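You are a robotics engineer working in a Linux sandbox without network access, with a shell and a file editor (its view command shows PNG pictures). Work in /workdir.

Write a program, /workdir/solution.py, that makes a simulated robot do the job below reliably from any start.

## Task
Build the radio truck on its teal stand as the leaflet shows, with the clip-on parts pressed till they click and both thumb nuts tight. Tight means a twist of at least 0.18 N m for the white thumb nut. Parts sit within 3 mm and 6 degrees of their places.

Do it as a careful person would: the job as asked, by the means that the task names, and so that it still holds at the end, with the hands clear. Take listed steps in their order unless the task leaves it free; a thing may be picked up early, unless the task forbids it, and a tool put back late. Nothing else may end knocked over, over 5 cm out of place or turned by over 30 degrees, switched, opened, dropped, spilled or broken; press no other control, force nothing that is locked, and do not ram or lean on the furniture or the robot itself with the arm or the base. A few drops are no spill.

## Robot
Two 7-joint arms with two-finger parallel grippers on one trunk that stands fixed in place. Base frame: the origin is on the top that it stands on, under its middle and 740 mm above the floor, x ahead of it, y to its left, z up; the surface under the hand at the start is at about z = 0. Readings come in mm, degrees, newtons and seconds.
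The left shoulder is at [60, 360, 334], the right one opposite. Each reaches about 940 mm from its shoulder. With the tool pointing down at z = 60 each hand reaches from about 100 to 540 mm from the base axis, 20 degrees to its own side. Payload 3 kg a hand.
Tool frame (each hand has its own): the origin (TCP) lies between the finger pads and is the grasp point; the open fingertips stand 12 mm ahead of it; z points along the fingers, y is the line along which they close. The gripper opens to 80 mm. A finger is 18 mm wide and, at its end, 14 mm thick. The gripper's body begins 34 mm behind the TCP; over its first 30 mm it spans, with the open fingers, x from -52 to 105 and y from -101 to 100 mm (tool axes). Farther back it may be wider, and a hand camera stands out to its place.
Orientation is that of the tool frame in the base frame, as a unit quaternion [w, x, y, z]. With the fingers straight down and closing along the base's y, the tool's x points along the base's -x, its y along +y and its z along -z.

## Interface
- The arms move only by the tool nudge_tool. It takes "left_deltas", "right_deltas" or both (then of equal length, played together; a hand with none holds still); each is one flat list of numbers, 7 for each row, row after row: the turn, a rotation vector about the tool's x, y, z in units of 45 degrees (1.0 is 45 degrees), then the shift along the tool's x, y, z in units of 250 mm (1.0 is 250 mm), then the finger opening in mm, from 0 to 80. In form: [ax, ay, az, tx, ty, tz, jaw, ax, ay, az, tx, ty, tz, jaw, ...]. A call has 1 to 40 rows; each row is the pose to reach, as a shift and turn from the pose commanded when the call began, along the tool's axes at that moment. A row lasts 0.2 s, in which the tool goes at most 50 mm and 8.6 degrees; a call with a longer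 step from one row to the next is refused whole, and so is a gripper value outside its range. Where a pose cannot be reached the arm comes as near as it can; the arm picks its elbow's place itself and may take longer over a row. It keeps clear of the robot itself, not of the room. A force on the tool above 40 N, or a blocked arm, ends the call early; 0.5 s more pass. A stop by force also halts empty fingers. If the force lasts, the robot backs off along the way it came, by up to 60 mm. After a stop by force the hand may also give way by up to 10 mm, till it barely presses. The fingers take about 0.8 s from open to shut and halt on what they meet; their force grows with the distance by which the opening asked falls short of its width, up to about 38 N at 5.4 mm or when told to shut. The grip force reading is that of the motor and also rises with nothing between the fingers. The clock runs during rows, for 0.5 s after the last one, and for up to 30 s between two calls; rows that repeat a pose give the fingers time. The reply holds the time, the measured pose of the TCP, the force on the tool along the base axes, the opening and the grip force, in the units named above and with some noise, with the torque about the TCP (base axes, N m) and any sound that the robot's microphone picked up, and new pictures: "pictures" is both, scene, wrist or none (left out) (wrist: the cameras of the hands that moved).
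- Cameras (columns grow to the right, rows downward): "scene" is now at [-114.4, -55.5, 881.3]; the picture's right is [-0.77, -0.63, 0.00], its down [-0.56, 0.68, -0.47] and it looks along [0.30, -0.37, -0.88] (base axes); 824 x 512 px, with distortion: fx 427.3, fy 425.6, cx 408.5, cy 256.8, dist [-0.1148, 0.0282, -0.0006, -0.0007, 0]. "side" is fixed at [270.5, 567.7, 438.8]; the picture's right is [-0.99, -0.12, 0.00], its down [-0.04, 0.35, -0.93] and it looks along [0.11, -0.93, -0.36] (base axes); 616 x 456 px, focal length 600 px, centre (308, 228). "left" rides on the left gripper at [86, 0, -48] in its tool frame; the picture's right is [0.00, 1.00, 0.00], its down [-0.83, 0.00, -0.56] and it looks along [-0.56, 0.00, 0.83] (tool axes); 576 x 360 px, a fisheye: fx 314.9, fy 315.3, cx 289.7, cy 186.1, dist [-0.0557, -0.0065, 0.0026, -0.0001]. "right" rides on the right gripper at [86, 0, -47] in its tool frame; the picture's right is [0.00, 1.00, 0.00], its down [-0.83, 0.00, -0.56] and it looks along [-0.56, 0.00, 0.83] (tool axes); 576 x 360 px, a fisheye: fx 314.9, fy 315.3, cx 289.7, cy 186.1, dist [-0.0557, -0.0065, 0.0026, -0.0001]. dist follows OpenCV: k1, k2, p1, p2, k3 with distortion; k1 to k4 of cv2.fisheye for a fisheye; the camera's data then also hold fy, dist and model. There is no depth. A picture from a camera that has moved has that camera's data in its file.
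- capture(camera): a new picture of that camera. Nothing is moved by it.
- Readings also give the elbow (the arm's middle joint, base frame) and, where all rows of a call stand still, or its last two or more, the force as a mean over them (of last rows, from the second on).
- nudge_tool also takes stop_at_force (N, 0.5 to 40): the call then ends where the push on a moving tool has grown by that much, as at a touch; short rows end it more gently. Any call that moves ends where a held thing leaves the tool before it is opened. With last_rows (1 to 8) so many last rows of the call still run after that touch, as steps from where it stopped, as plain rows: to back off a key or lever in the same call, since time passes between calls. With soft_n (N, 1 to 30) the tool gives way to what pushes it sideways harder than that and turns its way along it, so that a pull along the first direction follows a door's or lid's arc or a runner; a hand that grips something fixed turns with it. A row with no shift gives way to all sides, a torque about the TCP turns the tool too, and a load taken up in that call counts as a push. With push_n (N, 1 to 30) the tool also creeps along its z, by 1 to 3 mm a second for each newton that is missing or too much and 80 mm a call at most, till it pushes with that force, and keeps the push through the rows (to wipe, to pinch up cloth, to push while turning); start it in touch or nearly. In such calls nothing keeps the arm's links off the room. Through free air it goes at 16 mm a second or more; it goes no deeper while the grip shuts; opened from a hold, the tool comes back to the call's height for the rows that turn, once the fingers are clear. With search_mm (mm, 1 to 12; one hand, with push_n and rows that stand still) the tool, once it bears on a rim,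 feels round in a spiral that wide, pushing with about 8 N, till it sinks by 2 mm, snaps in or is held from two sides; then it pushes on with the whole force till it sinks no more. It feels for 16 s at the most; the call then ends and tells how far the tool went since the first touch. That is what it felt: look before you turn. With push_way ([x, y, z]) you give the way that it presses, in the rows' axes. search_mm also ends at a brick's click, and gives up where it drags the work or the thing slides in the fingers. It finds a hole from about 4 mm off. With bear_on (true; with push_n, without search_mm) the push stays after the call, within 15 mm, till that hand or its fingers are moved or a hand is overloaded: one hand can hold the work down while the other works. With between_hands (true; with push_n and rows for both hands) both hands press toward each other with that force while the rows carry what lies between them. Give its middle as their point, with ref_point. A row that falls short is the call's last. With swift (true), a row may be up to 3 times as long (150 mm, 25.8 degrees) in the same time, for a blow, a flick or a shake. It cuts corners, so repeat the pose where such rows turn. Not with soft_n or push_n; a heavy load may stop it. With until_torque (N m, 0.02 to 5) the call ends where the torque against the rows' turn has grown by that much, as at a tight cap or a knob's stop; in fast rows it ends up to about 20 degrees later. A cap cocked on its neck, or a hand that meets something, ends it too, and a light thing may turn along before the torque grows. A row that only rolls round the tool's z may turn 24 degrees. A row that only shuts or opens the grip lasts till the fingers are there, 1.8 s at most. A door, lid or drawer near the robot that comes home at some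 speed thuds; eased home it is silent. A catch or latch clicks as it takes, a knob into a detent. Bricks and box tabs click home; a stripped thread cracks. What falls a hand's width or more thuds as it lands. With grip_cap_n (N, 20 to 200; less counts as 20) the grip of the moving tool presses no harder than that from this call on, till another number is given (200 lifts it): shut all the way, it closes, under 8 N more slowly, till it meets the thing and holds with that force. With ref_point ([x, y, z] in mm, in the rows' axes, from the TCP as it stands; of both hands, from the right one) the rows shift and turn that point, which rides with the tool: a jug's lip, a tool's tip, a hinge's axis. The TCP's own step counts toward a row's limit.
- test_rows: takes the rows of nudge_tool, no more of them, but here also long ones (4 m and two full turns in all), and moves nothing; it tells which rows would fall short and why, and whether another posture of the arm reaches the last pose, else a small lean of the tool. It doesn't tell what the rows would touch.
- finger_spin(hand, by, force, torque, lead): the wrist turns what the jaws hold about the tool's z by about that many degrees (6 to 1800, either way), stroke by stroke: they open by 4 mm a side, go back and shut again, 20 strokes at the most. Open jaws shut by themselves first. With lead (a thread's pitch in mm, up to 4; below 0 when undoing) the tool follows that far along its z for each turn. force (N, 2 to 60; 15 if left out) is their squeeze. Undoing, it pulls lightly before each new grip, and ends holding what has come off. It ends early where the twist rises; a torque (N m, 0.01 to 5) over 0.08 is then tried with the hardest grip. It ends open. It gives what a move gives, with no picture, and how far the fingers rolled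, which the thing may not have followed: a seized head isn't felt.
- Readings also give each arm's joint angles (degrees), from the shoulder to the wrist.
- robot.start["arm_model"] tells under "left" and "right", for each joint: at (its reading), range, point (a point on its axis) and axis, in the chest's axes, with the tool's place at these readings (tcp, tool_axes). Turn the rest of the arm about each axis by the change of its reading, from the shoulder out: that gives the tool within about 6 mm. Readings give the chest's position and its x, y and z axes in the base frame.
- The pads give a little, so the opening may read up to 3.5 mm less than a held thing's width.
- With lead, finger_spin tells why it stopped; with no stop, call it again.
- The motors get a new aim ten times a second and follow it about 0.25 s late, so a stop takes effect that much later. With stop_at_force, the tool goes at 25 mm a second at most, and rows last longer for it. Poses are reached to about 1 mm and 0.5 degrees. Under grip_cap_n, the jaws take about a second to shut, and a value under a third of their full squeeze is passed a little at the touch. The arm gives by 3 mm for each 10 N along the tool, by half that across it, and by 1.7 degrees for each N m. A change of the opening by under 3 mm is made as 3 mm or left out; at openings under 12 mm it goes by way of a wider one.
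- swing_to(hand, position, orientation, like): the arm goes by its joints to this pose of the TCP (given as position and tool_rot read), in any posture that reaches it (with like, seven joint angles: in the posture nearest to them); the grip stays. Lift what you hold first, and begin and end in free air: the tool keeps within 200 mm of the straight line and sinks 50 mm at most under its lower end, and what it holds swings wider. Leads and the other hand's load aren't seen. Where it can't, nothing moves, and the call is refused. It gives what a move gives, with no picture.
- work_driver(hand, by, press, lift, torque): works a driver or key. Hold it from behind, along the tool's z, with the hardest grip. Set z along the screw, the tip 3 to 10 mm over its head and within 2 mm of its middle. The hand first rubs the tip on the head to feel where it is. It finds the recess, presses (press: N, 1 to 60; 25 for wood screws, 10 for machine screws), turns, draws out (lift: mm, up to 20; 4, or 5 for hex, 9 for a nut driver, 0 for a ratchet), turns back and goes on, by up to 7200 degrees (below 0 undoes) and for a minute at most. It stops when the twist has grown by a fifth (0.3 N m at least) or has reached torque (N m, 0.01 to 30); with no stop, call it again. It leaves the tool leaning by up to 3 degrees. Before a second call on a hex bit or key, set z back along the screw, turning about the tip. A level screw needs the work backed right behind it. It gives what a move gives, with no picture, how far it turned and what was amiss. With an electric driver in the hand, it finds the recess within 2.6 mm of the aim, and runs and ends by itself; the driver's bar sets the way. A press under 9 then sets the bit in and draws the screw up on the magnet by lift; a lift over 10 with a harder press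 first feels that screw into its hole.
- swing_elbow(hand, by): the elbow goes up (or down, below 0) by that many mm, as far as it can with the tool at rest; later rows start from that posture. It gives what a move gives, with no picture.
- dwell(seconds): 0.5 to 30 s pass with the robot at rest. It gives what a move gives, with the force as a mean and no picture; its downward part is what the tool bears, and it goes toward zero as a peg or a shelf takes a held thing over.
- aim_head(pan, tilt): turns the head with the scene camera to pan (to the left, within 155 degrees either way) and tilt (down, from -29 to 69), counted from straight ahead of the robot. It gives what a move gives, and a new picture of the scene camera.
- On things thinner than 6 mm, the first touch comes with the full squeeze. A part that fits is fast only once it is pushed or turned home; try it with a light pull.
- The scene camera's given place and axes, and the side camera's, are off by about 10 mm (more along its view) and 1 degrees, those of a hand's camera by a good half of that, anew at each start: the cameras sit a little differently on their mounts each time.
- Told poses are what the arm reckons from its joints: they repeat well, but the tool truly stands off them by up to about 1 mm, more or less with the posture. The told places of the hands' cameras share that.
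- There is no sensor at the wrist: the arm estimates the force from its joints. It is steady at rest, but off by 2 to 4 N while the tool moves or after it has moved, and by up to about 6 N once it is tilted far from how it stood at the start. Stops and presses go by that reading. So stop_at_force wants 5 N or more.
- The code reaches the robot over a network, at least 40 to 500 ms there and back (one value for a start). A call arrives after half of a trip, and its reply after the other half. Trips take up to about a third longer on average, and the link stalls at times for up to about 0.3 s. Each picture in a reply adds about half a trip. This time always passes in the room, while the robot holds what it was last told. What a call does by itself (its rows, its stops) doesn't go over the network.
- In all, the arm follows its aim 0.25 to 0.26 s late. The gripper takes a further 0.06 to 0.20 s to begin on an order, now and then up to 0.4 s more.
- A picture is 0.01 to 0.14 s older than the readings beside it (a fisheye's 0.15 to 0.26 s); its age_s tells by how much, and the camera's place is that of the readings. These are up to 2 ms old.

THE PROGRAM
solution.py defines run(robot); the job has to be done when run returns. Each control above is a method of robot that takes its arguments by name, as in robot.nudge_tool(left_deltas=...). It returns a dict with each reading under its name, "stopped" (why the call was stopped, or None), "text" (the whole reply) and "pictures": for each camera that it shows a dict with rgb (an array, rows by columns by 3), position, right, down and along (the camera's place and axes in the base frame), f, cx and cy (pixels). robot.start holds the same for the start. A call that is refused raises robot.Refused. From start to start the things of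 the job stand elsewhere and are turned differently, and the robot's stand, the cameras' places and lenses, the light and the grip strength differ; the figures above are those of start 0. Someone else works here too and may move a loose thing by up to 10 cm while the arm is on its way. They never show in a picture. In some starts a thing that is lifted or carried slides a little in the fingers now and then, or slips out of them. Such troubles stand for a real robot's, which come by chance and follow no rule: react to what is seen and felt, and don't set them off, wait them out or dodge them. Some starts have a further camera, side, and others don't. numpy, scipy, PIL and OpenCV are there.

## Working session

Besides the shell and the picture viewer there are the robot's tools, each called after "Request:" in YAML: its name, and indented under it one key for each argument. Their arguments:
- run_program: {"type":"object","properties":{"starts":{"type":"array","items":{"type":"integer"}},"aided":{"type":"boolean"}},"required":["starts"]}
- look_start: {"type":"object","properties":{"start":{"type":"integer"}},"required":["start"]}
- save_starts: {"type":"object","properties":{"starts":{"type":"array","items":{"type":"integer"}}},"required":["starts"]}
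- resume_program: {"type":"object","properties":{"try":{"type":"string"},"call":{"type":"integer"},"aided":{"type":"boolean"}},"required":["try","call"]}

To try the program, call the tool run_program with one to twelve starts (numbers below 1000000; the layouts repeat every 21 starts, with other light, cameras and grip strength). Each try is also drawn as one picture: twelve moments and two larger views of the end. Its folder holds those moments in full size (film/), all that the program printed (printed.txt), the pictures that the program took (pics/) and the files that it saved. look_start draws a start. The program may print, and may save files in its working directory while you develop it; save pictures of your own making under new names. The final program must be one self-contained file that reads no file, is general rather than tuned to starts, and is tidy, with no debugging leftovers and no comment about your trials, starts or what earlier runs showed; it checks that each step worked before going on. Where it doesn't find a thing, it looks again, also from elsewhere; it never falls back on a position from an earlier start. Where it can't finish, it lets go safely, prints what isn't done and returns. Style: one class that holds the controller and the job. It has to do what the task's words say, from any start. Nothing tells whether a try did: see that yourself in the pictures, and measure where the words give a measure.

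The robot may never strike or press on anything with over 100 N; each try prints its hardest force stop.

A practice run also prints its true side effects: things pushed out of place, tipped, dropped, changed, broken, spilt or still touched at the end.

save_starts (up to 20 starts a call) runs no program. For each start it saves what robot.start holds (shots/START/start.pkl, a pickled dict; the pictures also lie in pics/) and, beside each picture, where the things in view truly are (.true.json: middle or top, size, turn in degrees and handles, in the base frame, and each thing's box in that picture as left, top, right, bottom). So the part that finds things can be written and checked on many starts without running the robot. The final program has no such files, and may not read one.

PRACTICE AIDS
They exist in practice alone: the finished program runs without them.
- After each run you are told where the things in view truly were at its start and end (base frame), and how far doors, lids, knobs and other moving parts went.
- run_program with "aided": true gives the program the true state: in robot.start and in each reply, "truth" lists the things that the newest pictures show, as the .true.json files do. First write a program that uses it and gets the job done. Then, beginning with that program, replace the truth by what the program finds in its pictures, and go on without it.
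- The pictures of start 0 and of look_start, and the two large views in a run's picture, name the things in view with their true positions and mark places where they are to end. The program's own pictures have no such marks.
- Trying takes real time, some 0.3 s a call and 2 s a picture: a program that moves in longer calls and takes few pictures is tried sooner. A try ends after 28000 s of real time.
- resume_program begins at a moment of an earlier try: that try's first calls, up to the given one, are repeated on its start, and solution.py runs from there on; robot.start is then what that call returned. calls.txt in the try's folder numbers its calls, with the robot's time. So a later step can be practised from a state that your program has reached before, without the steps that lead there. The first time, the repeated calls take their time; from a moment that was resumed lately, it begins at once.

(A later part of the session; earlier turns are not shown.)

```bash
cd /workdir; cat src/60_plan.py src/70_handle.py src/75_seat.py src/80_job.py; cat dev/wrap.py dev/xp.py
```

```text
    # ------------------------------------------------------------ planning a move

    def approach(self, arm, frames, costs, load=None, neighbour=PARK, slant=np.zeros(2)):
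        """The best way down to one of the tool frames: its index, cost, lowest posture and hovering posture; or None."""
        low, high = self.gauge(arm, None, True, neighbour), self.gauge(arm, load, False, neighbour)
        distances = norm((frames[:, :3, 3] - 207 * frames[:, :3, 2])[:, :2] - arm.chain.points[0, :2], axis=1)
        chosen = np.flatnonzero(np.isfinite(costs) & (distances < 850))
        chosen = chosen[np.argsort(costs[chosen] + strain(distances[chosen]))[:24]]
        if len(chosen) == 0:
            return None
        joints, extra = self.postures(arm, frames[chosen], low)
        extra += costs[chosen, None]
        for goal, style in np.argwhere(np.isfinite(extra))[np.argsort(extra[np.isfinite(extra)])[:8]]:
            way = [shift(*rise * slant, rise) @ frames[chosen[goal]] for rise in range(15, 250, 15)]
            line, miss = follow(arm.chain, joints[goal, style], way)
            fine, (room, robot) = np.cumprod((miss < 0.5) & (np.minimum(*low(line)) > 6)), high(line)
            hovers = np.flatnonzero(fine * (room > 12) * (robot > min(5, robot[0] - 2)) * (np.arange(len(line)) > 2))
            if len(hovers):
                hover = line[hovers[(np.minimum(robot, 25) - np.arange(len(line)))[hovers].argmax()]]
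                return Record(index=chosen[goal], cost=extra[goal, style], posture=joints[goal, style], hover=hover)
        return None

    def plan(self, part, starts, targets, things, lean=180):
        """The cheapest way for an arm to take the part from one of the starts to one of the targets, or None.

        starts and targets are each frames and their costs; at the target the tool leans by at most lean."""
        holds, best = self.holds[part.kind], None
        picks, places = starts[0][:, None] @ holds.frames, targets[0][:, None] @ holds.frames
        extra = np.reshape(targets[1], (-1, 1)) + np.where(-places[..., 2, 2] < np.cos(np.radians(lean)), np.inf, 0)
        bounds = holds.costs + tilt_costs(picks).min(0) + (tilt_costs(places) + extra).min(0)
        middles = [(frames @ np.r_[part.shape.middle, 1])[:, :2] for frames in (starts[0], targets[0])]
        spans = [np.vstack([each - part.shape.radius, each + part.shape.radius]) for each in middles]
        there = make_relief(things, self.fixtures, spans[1])
        cornered = depths(self.mounts, np.c_[middles[0], np.full(len(starts[0]), 90)]).min(1).max() < 70
        for slant in np.array([(0, 0), (0, 0.8), (0, -0.8), (0.8, 0)])[:4 if cornered else 1]:
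            around = make_relief(things, self.fixtures, spans[0], slant)
            for bearing in dict.fromkeys(holds.bearings[np.argsort(bounds)[:np.isfinite(bounds).sum()]]):
                group = np.flatnonzero((holds.bearings == bearing) & np.isfinite(bounds))
                if best and bounds[group].min() + np.min(starts[1]) > best.cost - 0.4:
                    break
                taking, gaps = room_costs(around, picks[:, group], holds.widths[group], TAKING)
                taking += np.reshape(starts[1], (-1, 1))
                possible = np.isfinite(taking.min(0))
                group, taking, gaps = group[possible], taking[:, possible], gaps[:, possible]
                leaving, slacks = room_costs(there, places[:, group], holds.widths[group], LEAVING)
                leaving += extra[:, group]
                costs = holds.costs[group] + taking.min(0) + leaving.min(0)
                chosen = next((i for i in np.argsort(costs) if np.isfinite(costs[i]) and hold_fits(holds, group[i])), None)
                for arm in self.arms if chosen is not None and not (best and costs[chosen] > best.cost - 0.2) else ():
                    index = group[chosen]
                    load = part.shape, inv(holds.frames[index])
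                    pick = self.approach(arm, picks[:, index], taking[:, chosen], load, slant=slant)
                    place = pick and self.approach(arm, places[:, index], leaving[:, chosen], load)
                    if place and not (best and holds.costs[index] + pick.cost + place.cost > best.cost):
                        best = Record(arm=arm, cost=holds.costs[index] + pick.cost + place.cost, pick=pick, place=place,
                                      start=starts[0][pick.index], target=targets[0][place.index], slant=slant,
                                      hold=holds.frames[index], width=holds.widths[index],
                                      gap=gaps[pick.index, chosen], slack=slacks[place.index, chosen])
            if best:
                break
        return best

    def seat_frame(self, part):
        carrier = part.carrier
        return (carrier.frame if carrier.state == "fitted" else self.seat_frame(carrier)) @ part.seat

    def things_then(self, part):
        """What else will stand about when the part's turn comes."""
        waiting = [each for each in self.parts[:part.step] if each.state != "fitted"]
        return self.things(part, *waiting) + [(each.shape, self.seat_frame(each)) for each in waiting]

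    def plan_fitting(self, part, starts=None):
        """The plan that takes the part straight to its seat when its turn comes, from where it lies or from one of the starts."""
        symmetries = part.shape.symmetries
        return self.plan(part, starts or (part.frame @ symmetries, 0), (self.seat_frame(part) @ symmetries, 0),
                         self.things_then(part), 2 if part.kind == "nut" else 26)

    def free_spots(self, part, pose, shunned=None):
        """Frames at which the part could rest in this pose on the best free spots of the table, and their costs."""
        x, y = self.stand.frame[:2, 3]
        things = self.things(part) + [(each.shape, self.seat_frame(each)) for each in self.parts if each.state != "fitted"]
        spots = np.mgrid[130:x + 170:15, max(self.wall + 80, y - 480):self.border - 30:15].reshape(2, -1).T
        relief = make_relief(things, self.fixtures, spots)
        low, tall = (cv2.distanceTransform((relief.widened[0] < height).astype(np.uint8), cv2.DIST_L2, 3) for height in (2, 44))
        turns = spins("z", 12) @ pose
        points = thinned_points(part.shape.skin, 8) @ turns[:, :3, :3].transpose(0, 2, 1) + turns[:, None, :3, 3]
        cells = (spots[:, None, None] + points[..., :2] - relief.low).astype(int)
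        room, high = low[cells[..., 0], cells[..., 1]].min(2), points[..., 2].max() > 44
        costs = np.where(room > 9, 2 * np.maximum(0, 1 - room / (70 if high else 35)) ** 2, np.inf)
        costs += (np.maximum(0, 1 - tall[tuple((spots - relief.low).astype(int).T)] / 125)
                  + norm(spots - part.frame[:2, 3], axis=1) / 1500)[:, None]
        if shunned:
            costs[norm(spots - apply(shunned.frame, shunned.shape.middle)[:2], axis=1) < (140 if high else 80)] = np.inf
        left, right = (strain(norm(spots - arm.chain.points[0, :2], axis=1)) for arm in self.arms)
        free, chosen = costs.min(1), []
        for strains in [left + right, left, left + right, right] * 3:
            if np.isfinite(free.min()):
                chosen.append((free + 2 * strains).argmin())
                free[norm(spots - spots[chosen[-1]], axis=1) < 60] = np.inf
        pairs = [(spot, yaw) for spot in chosen for yaw in range(12) if costs[spot, yaw] < costs[spot].min() + 1]
        return (np.reshape([shift(*spots[spot]) @ turns[yaw] for spot, yaw in pairs], (-1, 4, 4)),
                np.array([costs[pair] for pair in pairs]))

    def plan_setting(self, part, starts, frames, costs, things):
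        """The plan that sets the part down at one of the frames; one that is being turned over may be let go leaning."""
        turned = (starts[0][0] @ part.shape.symmetries)[:, 2, :3] @ frames[0, 2, :3] < 0.8
        leans = [0, -12, 12, -28, 28][:1 if not turned.all() else 5 if part.shape.centre[2] < 10 else 3]
        targets = np.concatenate([frames @ turn("y", lean) for lean in leans])
        targets[:, 2, 3] = -(targets[:, 2, :3] @ part.shape.corners.T).min(1)
        plan = self.plan(part, starts, (targets, np.add.outer(np.abs(leans) / 15, costs).ravel()), things)
        if plan:
            plan.rest = frames[plan.place.index % len(frames)]
        return plan

    def plan_next(self, part, frames, costs):
        """The plan that would follow if the part rested at the best of the frames: to its seat, or else to stand it up."""
        upright = part.shape.templates[0].pose
        if (frames[0] @ part.shape.symmetries)[:, 2, 2].max() > 0.9:
            return self.plan_fitting(part, (frames, costs))
        stands, extra = self.free_spots(part, upright)
        return len(stands) and self.plan_setting(part, (frames, costs), stands[::2], extra[::2], self.things_then(part))

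    def plan_shift(self, part, shunned=None):
        """A plan that puts the part on a free spot, upright if it can, from where its way is easier; or None.

        Its "after" is the cost of the move that would follow."""
        here, things, found = (part.frame @ part.shape.symmetries, 0), self.things(part), []
        poses = [template.pose for template in part.shape.templates]
        now = max(range(len(poses)), key=lambda index: (here[0][:, 2, :3] @ poses[index][2, :3]).max())
        quarters = [index for index, pose in enumerate(poses) if abs(pose[2, 2]) < 0.3 and poses[now][2, 2] < -0.5]
        for index in dict.fromkeys([0] + quarters + [now]):
            frames, costs = self.free_spots(part, poses[index], shunned)
            for attempt in range(5):
                if len(frames) == 0:
                    break
                after = self.plan_next(part, frames, costs) if index == now and attempt < 4 else None
                chosen = [after.pick.index] if after else np.arange(len(frames))
                plan = self.plan_setting(part, here, frames[chosen], costs[chosen], things)
                if plan:
                    after = after or self.plan_next(part, plan.rest[None], 0)
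                    plan.after = after.cost - costs[chosen][0] * (len(chosen) == 1) + 2 * (index > 0) if after else 20
                    if after:
                        return plan
                    found.append(plan)
                elif not after:
                    break
                tried = (plan.rest if plan else frames[chosen[0]])[:2, 3]
                rest = norm(frames[:, :2, 3] - tried, axis=1) > 40
                frames, costs = frames[rest], costs[rest]
        return min(found, key=lambda plan: plan.cost, default=None)

    def blocker(self, part):
        """A loose part that leaves the hand too little room at this one, or None."""
        here = part.frame @ part.shape.symmetries, 0
        tree, gaps = cKDTree(apply(part.frame, part.shape.skin)[:, :2]), []
        others = [each for each in self.parts if each.state == "loose" and each is not part]
        for each in others:
            points = apply(each.frame, each.shape.skin)
            gaps.append((tree.query(points[:, :2])[0] / np.where(points[:, 2] > 42, 130, 45)).min())
        near = [others[index] for index in np.argsort(gaps) if gaps[index] < 1]
        if not self.plan(part, here, (here[0], 0), self.things(part, *near)):
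            return None
        return next((each for each in near if self.plan(part, here, (here[0], 0), self.things(part, each))), near[0] if near else None)

    def truck_distance(self, part):
        """How far the part lies from the outline of the finished truck."""
        points = abs(apply(inv(self.stand.frame) @ part.frame, part.shape.skin)[:, :2]) - [128, 54]
        return norm(np.maximum(points, 0), axis=1).min()

    # ------------------------------------------------------------ taking and leaving parts

    def rise(self, arm, height, slant=np.zeros(2)):
        climb = max(0, height - arm.aim[2, 3])
        return self.glide(arm, shift(*climb * slant, climb) @ arm.aim)

    def holding(self, arm):
        width = arm.load and arm.load.width - SQUEEZES.get(arm.load.kind, 1)
        return bool(width) and abs(self.state[arm.name + "_gripper_width"] - width) < 3

    def take(self, part, plan):
        """Looks at the part again, grips it as planned and lifts it. Tells whether it hangs in the hand."""
        arm, planned = plan.arm, plan.start @ plan.hold
        part.frame = plan.start
        self.park(self.other(arm))
        if not self.travel(arm, plan.pick.hover):
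            return False
        top, arm.jaw = arm.aim[2, 3], plan.width + 2 * plan.gap
        for height in (40, 0):
            if not self.check_place(part, self.look(arm)):
                part.state = "lost"
            goal = part.frame @ plan.hold
            gentle = {} if height else {"stop_at_force": 12}
            if (part.state == "lost" or max(np.divide(apart(planned, goal), (4, 10))) > 1
                    or not self.glide(arm, shift(*height * plan.slant, height) @ goal, rest=2, **gentle)):
                self.rise(arm, top, plan.slant)
                return False
        squeeze = SQUEEZES.get(part.kind, 0)
        self.set_jaw(arm, plan.width - squeeze if squeeze else 0)
        miss = untwist(inv(goal) @ self.tool(arm))
        part.grip, part.width = plan.hold @ twist(miss * [1, 0, 1, 0, 1, 0]), plan.width
        part.state, arm.load = "held", part
        self.note("shut", self.state[arm.name + "_gripper_width"], plan.width, self.state[arm.name + "_grasp_force"], miss)
        if not self.holding(arm):
            part.state, arm.load = "loose", None
            self.set_jaw(arm, plan.width + 2 * plan.gap)
        self.glide(arm, shift(*9 * plan.slant, 12) @ arm.aim, pace=6)
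        self.rise(arm, top, plan.slant)
        return self.holding(arm)

    def let_go(self, arm, slack, top, state, frame):
        part, arm.load = arm.load, None
        part.frame, part.state, part.views = frame, state, []
        self.set_jaw(arm, part.width + 2 * slack)
        self.glide(arm, shift(z=15) @ arm.aim, pace=8)
        self.rise(arm, top)

    def put_down(self, arm, plan):
        """Sets the held part down on the table as planned."""
        part = arm.load
        if not self.travel(arm, plan.place.hover) or not self.holding(arm):
            return False
        top = arm.aim[2, 3]
        self.check_grip(arm, self.look(arm))
        goal = plan.target @ part.grip
        self.glide(arm, shift(z=14) @ goal)
        self.glide(arm, shift(z=-0.5) @ goal, rest=2, stop_at_force=9)
        self.let_go(arm, plan.slack, top, "loose", plan.rest)
        return True

    def move(self, part, plan):
        if self.take(part, plan):
            self.put_down(plan.arm, plan)

    # ------------------------------------------------------------ seating parts

    def preview(self, part, plan):
        """Pictures of the seat taken with the empty hand from where it will bring the part, which would hide it."""
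        arm, views = plan.arm, []
        self.park(self.other(arm))
        if self.travel(arm, plan.place.hover):
            top, arm.jaw = arm.aim[2, 3], 80
            for height in (60, 30, 15):
                self.glide(arm, shift(z=height + ENTRIES.get(part.kind, 4)) @ plan.target @ plan.hold)
                views.append(self.look(arm))
            self.rise(arm, top)
        return views

    def align(self, arm, heights, views):
        """Brings the held part down over its seat in stages, looking at both. Gives the seat as it was seen."""
        part = arm.load
        for height in heights:
            view = self.look(arm)
            self.check_grip(arm, view)
            view.blockers.append((part.shape, view.tool @ inv(part.grip)))
            views.append(view)
            seat = self.locate(part, views)
            self.glide(arm, shift(z=height) @ seat @ part.grip, rest=2)
        return seat

    def plan_touch(self, arm, place, presses, neighbour=PARK, shunned=None):
        """How the arm best rests its fingertips on one of the points given in the place's frame, or None.

        If a point is shunned, the hand leaves room round it for the other one."""
        frames, openings = touch_frames(presses)
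        frames = place @ frames
        relief = make_relief(self.things(), self.fixtures, frames[:, :2, 3])
        costs = room_costs(relief, shift(z=3) @ frames, openings, TOUCHING)[0]
        if shunned is not None:
            points = PALM @ frames[:, :3, :3].transpose(0, 2, 1) + frames[:, None, :3, 3]
            wrists = frames[:, :3, 3] - 207 * frames[:, :3, 2]
            costs += (np.maximum(0, 90 - norm(points[..., :2] - shunned[:2], axis=2).min(1))
                      + np.maximum(0, 175 - norm(wrists[:, :2] - shunned[:2], axis=1)) / 3) / 30
        plan = self.approach(arm, frames, costs, neighbour=neighbour)
        if plan:
            plan.arm, plan.frame, plan.opening = arm, inv(place) @ frames[plan.index], openings[plan.index]
        return plan

    def far_post(self, part):
        return (-90 * np.sign(part.seat[0, 3]), 0, 64.5), 3, 0

    def plan_steadying(self, part, arm, posture):
        """How the other hand holds the far end of the chassis down while the arm stands in this posture."""
        return self.plan_touch(self.other(arm), part.carrier.frame, [self.far_post(part)], posture)

    def push(self, goals, force):
        """Pushes each (arm, frame) down with about that force, by aiming as far under it as the arms give, and eases off.

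        Tells whether something snapped in."""
        count, depths = len(self.sounds), np.r_[np.arange(0, GIVE * force, 1.5), [GIVE * force] * 3]
        self.play([(arm, [shift(z=-depth) @ goal for depth in depths]) for arm, goal in goals], stop_at_force=min(force + 6, 39))
        self.note("pushed", *[x for arm, goal in goals for x in (self.tool(arm)[:3, 3] - goal[:3, 3], self.force(arm))])
        self.play([(arm, list(between(arm.aim, shift(z=0.5) @ goal, (0.3, 0.6, 1, 1)))) for arm, goal in goals])
        return any("snap" in sound or "click" in sound for sound in self.sounds[count:])

    def reach_down(self, plan, place):
        """Brings the fingertips just over the spot that they are to press. Gives the tool's frame there, or None."""
        arm, goal = plan.arm, place @ plan.frame
        arm.jaw = plan.opening
        if not self.travel(arm, plan.hover):
            return None
        plan.top = arm.aim[2, 3]
        self.set_jaw(arm, plan.opening)
        return goal if self.glide(arm, shift(z=12) @ goal) and self.glide(arm, shift(z=2) @ goal, rest=2, stop_at_force=12) else None

    def press(self, part, arm, goal, force):
        """Presses the part home with the arm, whose tool is then at the goal, holding the chassis down if it would tip."""
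        if part.kind not in OUTBOARD:
            return self.push([(arm, goal)], force)
        plan = self.plan_steadying(part, arm, self.joints(arm))
        if plan is None:
            return False
        post = self.reach_down(plan, part.carrier.frame)
        clicked = post is not None and self.push([(arm, goal), (plan.arm, post)], force)
        self.rise(plan.arm, getattr(plan, "top", 0))
        self.park(plan.arm)
        return clicked

    def plan_thumbing(self, part):
        plans = []
        for arm in self.arms:
            post = apply(part.carrier.frame, self.far_post(part)[0]) if part.kind in OUTBOARD else None
            plan = self.plan_touch(arm, part.frame, PRESSES[part.kind], shunned=post)
            if plan and post is not None:
                helper = self.plan_steadying(part, arm, plan.posture)
                plan.cost += helper.cost if helper else np.inf
            plans += [plan] if plan and np.isfinite(plan.cost) else []
        return min(plans, key=lambda plan: plan.cost, default=None)

    def thumb(self, part, force):
        """Presses a part that rests on its seat home with the fingertips. Tells whether it snapped in."""
        plan = self.plan_thumbing(part)
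        if plan is None:
            return False
        self.note("thumb", part.kind, plan.arm.name, plan.cost, untwist(plan.frame @ inv(DOWN)), plan.opening)
        self.park(self.other(plan.arm))
        goal = self.reach_down(plan, part.frame)
        clicked = goal is not None and self.press(part, plan.arm, goal, force)
        self.rise(plan.arm, getattr(plan, "top", 0))
        return clicked

    # ------------------------------------------------------------ the job

    def shift_aside(self, part, better_than=np.inf, shunned=None):
        """Moves the part to a better spot, or else one that blocks it. Tells whether anything was tried."""
        plan = self.plan_shift(part, shunned)
        if plan is None:
            other = better_than == np.inf and not shunned and self.blocker(part)
            return bool(other) and self.shift_aside(other, shunned=part)
        if plan.after > better_than:
            return False
        self.move(part, plan)
        return True

    def ready(self, part):
        """Shifts parts till this one can go straight to its seat, and gives the plan for that, or None."""
        for _ in range(6):
            if part.state == "lost" and not self.seek(part):
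                return None
            plan = self.plan_fitting(part)
            if (plan and plan.cost < 2.6) or not self.shift_aside(part, plan.cost - 0.8 if plan else np.inf):
                return plan
        return None

    def clear_site(self):
        """Moves away the parts that the truck would cover or hem in."""
        for part in sorted(self.parts[1:], key=lambda each: each.state == "loose" and -apply(each.frame, each.shape.corners)[:, 2].max()):
            for _ in range(4):
                if part.state != "loose" or self.truck_distance(part) > 110:
                    break
                plan = self.plan_fitting(part) if self.truck_distance(part) > (70 if part.kind == "aerial" else 12) else None
                if plan and plan.cost < 3:
                    break
                before = part.frame
                if not self.shift_aside(part, plan.cost - 0.8 if plan else np.inf) or apart(before, part.frame)[0] > 30:
                    break
"development wrapper: logs calls and pictures"
from sol import *
import pickle,time,traceback,copy,glob
np.set_printoptions(suppress=True,precision=2,linewidth=200)
def strip(v):
    return Record(**{k:x for k,x in vars(v).items() if k not in('smooth','fields')})
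def dress(v):
    v.smooth=cv2.GaussianBlur(v.rgb.astype(np.float32),(0,0),0.6); v.fields={}; return v
def fmt(x):
    if isinstance(x,(float,np.floating)): return '%.2f'%x
    if isinstance(x,(tuple,list,np.ndarray)): return '['+' '.join(('%.1f'%y if len(x)>2 else fmt(y)) if isinstance(y,(float,np.floating)) else fmt(y) for y in x)+']'
    return str(x)
class Dev(TruckBuilder):
    quiet=()
    def __init__(s,robot):
        s.t0=time.time(); s.n=0; s.trace=[]; s.truth=[]; s.views=[]
        if 'left' not in robot.start.get('pictures',{}) or 'right' not in robot.start['pictures']: robot.start['pictures']=pickle.load(open('/workdir/shots/0/start.pkl','rb'))['pictures']
        super().__init__(robot)
    def note(s,*a):
        if a[0] not in s.quiet: print(s.n,*map(fmt,a))
    def call(s,control,**k):
        try: r=super().call(control,**k)
        except s.robot.Refused as e:
            s.trace.append('x'); s.refusals=getattr(s,'refusals',0)+1; print('  refused',control,k.get('hand'),str(e)[:150]); raise
        s.n+=1; s.trace.append(control[0] if k.get('pictures','none')=='none' else 'P')
        if r.get('truth'): s.truth=r['truth']
        if r['stopped']: print(s.n,'  stopped',r['stopped'][:95].replace('stopped in row','row').replace('the force on the tool changed by as much as was asked','touch').split(';')[0])
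        for l in r['text'].splitlines():
            if l.startswith('heard'): print(s.n,'  ',l)
        return r
    def arrived(s,arm,goal):
        ok=super().arrived(arm,goal)
        if not ok and not s.state['stopped']: s.note('  short',arm.name,s.tool(arm)[:3,3],s.tool(arm)[:3,3]-goal[:3,3],apart(s.tool(arm),goal)[1],s.joints(arm).round().astype(int).tolist(),[l[l.find('('):][:90] for l in s.state['text'].splitlines() if 'short' in l or 'reach' in l][:1])
        return ok
    def set_room(s,*a): s.room=a; super().set_room(*a)
    def look(s,arm):
        v=super().look(arm); v.hand=arm.name; v.n=s.n; w=strip(v)
        w.things=[(p.kind,p.frame.copy() if p.state!='held' else s.tool([a for a in s.arms if a.load is p][0])@inv(p.grip),p.state) for p in s.parts+[s.stand] if p.state!='lost']
        s.views.append(w); return v
    def save(s):
        parts=[{k:(x if k!='views' else [strip(v) for v in x]) for k,x in vars(p).items() if k not in('shape','carrier')} for p in s.parts]
        arms=[dict(jaw=a.jaw,correction=a.correction,aim=a.aim,camera=a.camera,load=[i for i,p in enumerate(s.parts) if p is a.load]) for a in s.arms]
        pickle.dump(dict(n=s.n,parts=parts,arms=arms,stand=s.stand.frame,room=s.room,extra=getattr(s,'extra',None)),open('state%d.pkl'%s.n,'wb'))
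    def load(s,run,n):
        d=pickle.load(open(glob.glob(f'/workdir/runs/{run}*/state{n}.pkl')[0],'rb')); s.n=d['n']; s.set_stand(d['stand']); s.set_room(*(d['room'] if len(d['room'])==3 else (d['room'][0],[(c[:,0].min(),c[:,1].min(),c[:,1].max()) for c in d['room'][2].corners.reshape(-1,8,3)],d['room'][1]))); s.extra=d['extra']
        for p,(kind,carrier,place) in zip(d['parts'],STEPS):
            q=Record(**p); q.shape=s.kit[kind]; q.carrier=next(x for x in s.parts+[s.stand] if x.kind==carrier); q.seat=shift(*place); q.step=len(s.parts); q.views=[dress(v) for v in p.get('views',[])]; s.parts.append(q)
        for a,x in zip(s.arms,d['arms']):
            vars(a).update(x); a.load=s.parts[x['load'][0]] if x['load'] else None
    def finish(s):
        pickle.dump(s.views,open('views.pkl','wb')); print('calls',s.n,'%.0f s'%(time.time()-s.t0))
    def part(s,kind,i=0): return [p for p in s.parts if p.kind==kind][i]
    def force(s,arm): return np.array(s.state[arm.name+'_contact_force'],float)
def runner(body,cls=Dev):
    def run(robot):
        b=cls(robot)
        try: body(b)
        except Exception: print(traceback.format_exc()[-900:])
        b.finish()
    return run
from wrap import *
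def rep(b,arm,seat,tag=''):
    part=arm.load
    b.note('  '+tag,'off',untwist(inv(seat)@b.tool(arm)@inv(part.grip)),'F',b.force(arm),'w',b.state[arm.name+'_gripper_width'])
def fetch(b,part,pre=False):
    for k in range(4):
        pl=b.ready(part)
        print('==',part.kind,pl.arm.name,'%.1f'%pl.cost,untwist(pl.hold@inv(DOWN)).round(),pl.gap,pl.slack,'tilt %.0f'%np.degrees(np.arccos(-(pl.target@pl.hold)[2,2])))
        pl.views=b.preview(part,pl) if pre else []
        if b.take(part,pl):
            part.grip=part.shape.symmetries[pl.place.index]@part.grip
            return pl
def bring(b,pl,heights=None):
    a=pl.arm; e=ENTRIES.get(a.load.kind,4)
    assert b.travel(a,pl.place.hover); pl.top=a.aim[2,3]
    seat=b.align(a,heights or (e+25,e+7,e+2),pl.views); rep(b,a,seat,'over'); return seat
def steps(b,a,seat,zs,stop=30):
    for z in zs:
        G=shift(z=z)@seat@a.load.grip; n=int(abs(G[2,3]-a.aim[2,3])/1.5)+1
        r=b.play([(a,list(between(a.aim,G,np.arange(1,n+1)/n))+[G]*2)],stop_at_force=stop); rep(b,a,seat,'z=%g'%z)
        if r['stopped']: break
def done(b,pl):
    p=pl.arm.load; b.let_go(pl.arm,pl.slack,pl.top,'fitted',b.seat_frame(p)); b.look(pl.arm)
def unplan(b):
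    pl=b.extra; pl.arm=[a for a in b.arms if a.name==pl.arm][0]; pl.views=[dress(v) for v in pl.views]; return pl
def keep(b,pl=None):
    b.extra=pl and Record(**{k:(v.name if k=='arm' else [strip(x) for x in v] if k=='views' else v) for k,v in vars(pl).items()}); b.save(); print('saved',b.n)
def tip(b,a):
    v=b.look(a); c=b.parts[0]; ot=b.things(c)+([(a.load.shape,v.tool@inv(a.load.grip))] if a.load else [])
    f=fit([v],[(c.shape,np.eye(4))],c.frame,(1.5,1.5,3,1,5,1),c.frame[:3,:3],ot,(8,5,3,2,2,1.5)); b.note('   tip',untwist(inv(c.frame)@f),support([v],c.shape,f,ot))
```

```bash
cd /workdir; cat src/30_vision.py
```

```text
# ---------------------------------------------------------------- pictures

def grey_of(rgb):
    """The colour that the grey table has in a picture."""
    pixels = rgb[::4, ::4].reshape(-1, 3) + np.float32(1)
    shares = pixels / pixels.mean(1, keepdims=True)
    plain = np.ptp(shares, axis=1) <= max(0.45, np.percentile(np.ptp(shares, axis=1), 20))
    return np.median(shares[plain], 0) * np.median(pixels[plain])


def make_view(picture, correction):
    """A picture with its lens and its camera's frame, as told and as corrected."""
    told = shift(*picture["position"])
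    u, _, v = np.linalg.svd(np.array([picture["right"], picture["down"], picture["along"]], float).T)
    told[:3, :3] = u @ v
    rgb = np.asarray(picture["rgb"])
    smooth = cv2.GaussianBlur(rgb.astype(np.float32), (0, 0), 0.6)
    return Record(rgb=rgb, smooth=smooth, grey=grey_of(rgb), told=told, frame=told @ correction, blockers=[], fields={},
                  focal=np.array([picture["f"], picture.get("fy", picture["f"])]),
                  centre=np.array([picture["cx"], picture["cy"]]), bend=np.array(picture["dist"], float))


def bent(view, angle):
    k, square = view.bend, angle * angle
    return 1 + square * (k[0] + square * (k[1] + square * (k[2] + square * k[3])))


def project(view, points):
    """Pixels of points in a hand camera's fisheye picture."""
    local = (points - view.frame[:3, 3]) @ view.frame[:3, :3]
    radius = np.hypot(local[..., 0], local[..., 1]) + 1e-9
    angle = np.minimum(np.arctan2(radius, local[..., 2]), 1.45)
    return local[..., :2] * (angle * bent(view, angle) / radius)[..., None] * view.focal + view.centre


def rays(view, pixels):
    flat = (np.asarray(pixels, float) - view.centre) / view.focal
    radius = norm(flat, axis=-1) + 1e-9
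    angle = radius
    for _ in range(10):
        angle = radius / bent(view, angle)
    local = np.concatenate([flat * (np.sin(angle) / radius)[..., None], np.cos(angle)[..., None]], -1)
    return local @ view.frame[:3, :3].T


def on_level(view, pixels, height):
    ways = rays(view, pixels)
    return view.frame[:3, 3] + ways * ((height - view.frame[2, 3]) / ways[..., 2:])


def in_picture(view, pixels, margin=3):
    height, width = view.rgb.shape[:2]
    x, y = abs(pixels[..., 0] - width / 2), abs(pixels[..., 1] - height / 2)
    return (x < width / 2 - margin) & (y < height / 2 - margin) & (x * x + y * y < (0.545 * width - margin) ** 2)


def sample(image, pixels):
    pixels = np.asarray(pixels, np.float32)
    flat = pixels.reshape(-1, pixels.shape[-2], 2)
    values = cv2.remap(image, flat[..., 0], flat[..., 1], cv2.INTER_LINEAR, borderMode=cv2.BORDER_REPLICATE)
    return values.reshape(pixels.shape[:-1] + image.shape[2:])


def seen_edges(view, shape, frame, others=(), most=700):
    """The shape's edges that this picture shows past the fingers and the other (shape, frame) pairs."""
    eye = view.frame[:3, 3]
    points, tangents = outline(shape, frame, eye, most)
    keep = np.flatnonzero(in_picture(view, project(view, points), 5))
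    for other, place in list(view.blockers) + list(others):
        keep = keep[~hidden(other, place, points[keep], eye)]
    return points[keep], tangents[keep]


def find_edges(view, points, tangents, reach):
    """For each edge point: pixels to the picture's nearest edge, how sure that is, and pixels per mm of motion."""
    pixels = project(view, points)
    along = unit(project(view, points + 0.1 * tangents) - pixels)
    across = along[:, ::-1] * [-1, 1]
    gain = np.stack([((project(view, points + 0.05 * way) - pixels) * across).sum(1) / 0.05 for way in np.eye(3)], 1)
    steps = np.arange(-reach - 1, reach + 1.01, 0.5)
    line = pixels[:, None] + across[:, None] * steps[:, None]
    profile = sum(sample(view.smooth, line + k * along[:, None]) for k in (-1.2, 0, 1.2)) / 3
    slope = norm(profile[:, 2:] - profile[:, :-2], axis=2)
    middle = slope[:, 1:-1]
    merit = np.sqrt(middle) * (middle >= slope[:, :-2]) * (middle >= slope[:, 2:]) * np.exp(-(steps[2:-2] / reach) ** 2)
    best, rows = merit.argmax(1) + 1, np.arange(len(points))
    before, peak, after = slope[rows, best - 1], slope[rows, best], slope[rows, best + 1]
    offset = steps[best + 1] + 0.25 * (before - after) / np.minimum(before - 2 * peak + after, -1e-6)
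    found = (merit.max(1) > 0) & in_picture(view, pixels, reach + 2)
    return np.where(found, offset, 0), found * peak ** 2 / (peak ** 2 + 49), gain


def robust_step(slopes, offsets, weights, stiffness, pull, reach):
    """Least-squares step that discounts stray edges and is held back by a prior."""
    step = np.zeros(slopes.shape[1])
    for _ in range(6):
        weight = weights / (1 + ((offsets - slopes @ step) / max(0.5, reach / 4)) ** 2) ** 2
        step = np.linalg.solve(slopes.T @ (slopes * weight[:, None]) + stiffness,
                               slopes.T @ (weight * offsets) + stiffness @ pull)
    return step


def fit(views, members, frame, spread, axes=np.eye(3), others=(), reaches=(5, 3, 2, 2, 1.5)):
    """Moves a rigid group of (shape, offset) members till its edges lie on the pictures' edges.

    spread says how far the frame may be off, in shifts along and turns about the given axes."""
    basis = np.kron(np.eye(2), axes)
    stiffness = 3 * basis @ np.diag(np.array(spread, float) ** -2) @ basis.T
    start, edges = frame, []
    for index, reach in enumerate(reaches):
        if index % 2 == 0:
            edges = []
            for view in views:
                for shape, offset in members:
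                    rest = [(s, frame @ o) for s, o in members if o is not offset] + list(others)
                    points, tangents = seen_edges(view, shape, frame @ offset, rest)
                    if len(points):
                        edges.append((view, apply(inv(frame), points), tangents @ frame[:3, :3]))
        if not edges:
            return frame
        rows = []
        for view, points, tangents in edges:
            points = apply(frame, points)
            zoom = np.clip(230 / norm(points.mean(0) - view.frame[:3, 3]), 1, max(1, reach / 2))
            offsets, weights, gain = find_edges(view, points, tangents @ frame[:3, :3].T, round(2 * reach * zoom) / 2)
            rows.append(np.c_[gain, np.radians(np.cross(points - frame[:3, 3], gain)), offsets, weights])
        rows = np.vstack(rows)
        pull = np.r_[start[:3, 3] - frame[:3, 3], untwist(start @ inv(frame))[3:]]
        frame = moved(frame, robust_step(rows[:, :6], rows[:, 6], rows[:, 7], stiffness, pull, reach))
    return frame


def edge_field(image, floor=1.5):
    """Per pixel, how surely a thin edge passes, as a vector at twice the angle of its normal."""
    dx, dy = cv2.Sobel(image, cv2.CV_32F, 1, 0, scale=1 / 8), cv2.Sobel(image, cv2.CV_32F, 0, 1, scale=1 / 8)
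    mix = np.full((1, 3), 1 / 3, np.float32)
    xx, yy, xy = (cv2.GaussianBlur(cv2.transform(a * b, mix), (0, 0), 0.7) for a, b in ((dx, dx), (dy, dy), (dx, dy)))
    vectors = cv2.merge([xx - yy, 2 * xy])
    energy = cv2.magnitude(xx - yy, 2 * xy) + 1e-6
    slope = np.sqrt(energy)
    ridge = np.maximum(slope - 0.8 * cv2.GaussianBlur(slope, (0, 0), 3), 0) ** 2
    noise = max(0.5, floor * float(np.median(slope[::3, ::3]))) ** 2
    return vectors * (ridge / (ridge + noise) / energy)[..., None]


def field_of(view, blur=0.0):
    if blur not in view.fields:
        view.fields[blur] = cv2.GaussianBlur(field_of(view), (0, 0), blur) if blur else edge_field(view.smooth)
    return view.fields[blur]


def edge_support(view, points, tangents, blur=0.0, shifts=np.zeros((1, 3))):
    """For each shift and edge point, how well the picture bears that edge out (-1 to 1)."""
    along = unit(project(view, points + 0.1 * tangents) - project(view, points))
    wanted = np.c_[along[:, 1] ** 2 - along[:, 0] ** 2, -2 * along[:, 0] * along[:, 1]].astype(np.float32)
    pixels = project(view, points + shifts[:, None])
    return np.einsum("spk,pk->sp", sample(field_of(view, blur), pixels), wanted) * in_picture(view, pixels)


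def support(views, shape, frame, others=()):
    """The share of the shape's visible edges that the pictures bear out, and how many points that rests on."""
    values = [edge_support(view, *edges)[0] for view in views
              for edges in [seen_edges(view, shape, frame, others, 400)] if len(edges[0])]
    return (float(np.concatenate(values).mean()), sum(map(len, values))) if values else (0.0, 0)


def search(views, shape, frame, span, turns, others=(), step=1.5):
    """The best fitting frame among level shifts within the span and the given turns about the vertical."""
    line = np.arange(-span, span + 0.01, step)
    shifts = np.array([[x, y, 0] for x in line for y in line])
    middle = shift(*apply(frame, shape.middle))
    best = -np.inf, frame
    for angle in turns:
        place = middle @ turn("z", angle) @ inv(middle) @ frame
        total = np.zeros(len(shifts))
        for view in views:
            points, tangents = seen_edges(view, shape, place, others, 220)
            if len(points):
                blur = round(0.9 * step * view.focal[0] / norm(middle[:3, 3] - view.frame[:3, 3])) / 2
                total += edge_support(view, points, tangents, blur, shifts).sum(1) / (len(points) + 20)
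        if total.max() > best[0]:
            best = total.max(), shift(*shifts[total.argmax()]) @ place
    return best[1]



def teal_blob(rgb):
    """The pixels of the largest teal patch."""
    hue, colourful, bright = cv2.split(cv2.cvtColor(np.ascontiguousarray(rgb), cv2.COLOR_RGB2HSV))
    mask = ((abs(hue.astype(int) - 90) < 12) & (colourful > 85) & (bright > 20)).astype(np.uint8)
    count, labels, stats, _ = cv2.connectedComponentsWithStats(cv2.morphologyEx(mask, cv2.MORPH_OPEN, np.ones((3, 3))))
    return np.argwhere(labels == 1 + stats[1:, 4].argmax())[:, ::-1] if count > 1 else np.zeros((0, 2))


def head_ray(picture, pixel):
    lens = np.array([[picture["f"], 0, picture["cx"]], [0, picture.get("fy", picture["f"]), picture["cy"]], [0, 0, 1]])
    flat = cv2.undistortPoints(np.array([[pixel]], float), lens, np.array(picture.get("dist", [0] * 5), float))
    return np.r_[flat.ravel(), 1] @ np.array([picture["right"], picture["down"], picture["along"]])


def rough_mount(views, stand):
    """The camera's correction and the stand's frame that match the stand's teal outline in the pictures."""
    ways = np.array([[np.cos(angle), np.sin(angle)] for angle in np.arange(16) * np.pi / 8])
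    blobs = [teal_blob(view.rgb) for view in views]
    extents = [(blob @ ways.T).max(0) for blob in blobs]
    middle = np.median([on_level(view, blob.mean(0), 12) for view, blob in zip(views, blobs)], 0)

    def misfit(values):
        corners = apply(shift(*values[6:8]) @ turn("z", values[8]), stand.corners[:16])
        for view in views:
            view.frame = view.told @ twist(values)
        misses = [(project(view, corners) @ ways.T).max(0) - extent for view, extent in zip(views, extents)]
        return np.concatenate(misses + [values[:3] / 8, values[3:6]])

    best = min((least_squares(misfit, np.r_[np.zeros(6), middle[:2], yaw], loss="soft_l1") for yaw in (-150, -90, -30)),
               key=lambda result: result.cost).x
    return twist(best), shift(*best[6:8]) @ turn("z", best[8])


def fit_mount(views, shape, frame, correction, reaches=(6, 4, 3, 2, 2, 1.5)):
    """Refines the camera's correction and an upright shape's frame together, on the shape's edges."""
    stiffness = 3 * np.diag(np.array([6, 6, 6, 1, 1, 1, 20, 20, 0.5, 10.0]) ** -2)
    for reach in reaches:
        rows = []
        for view in views:
            view.frame = view.told @ correction
            points, tangents = seen_edges(view, shape, frame)
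            offsets, weights, gain = find_edges(view, points, tangents, reach)
            axes, turning = view.frame[:3, :3], np.radians(np.cross(points - view.frame[:3, 3], gain))
            yawing = np.radians(np.cross(points - frame[:3, 3], gain))[:, 2]
            rows.append(np.c_[-gain @ axes, -turning @ axes, gain, yawing, offsets, weights])
        rows, pull = np.vstack(rows), np.r_[-untwist(correction), 0, 0, -frame[2, 3], 0]
        step = robust_step(rows[:, :10], rows[:, 10], rows[:, 11], stiffness, pull, reach)
        correction, frame = correction @ twist(step), moved(frame, np.r_[step[6:9], 0, 0, step[9]])
    for view in views:
        view.frame = view.told @ correction
    return correction, frame
```

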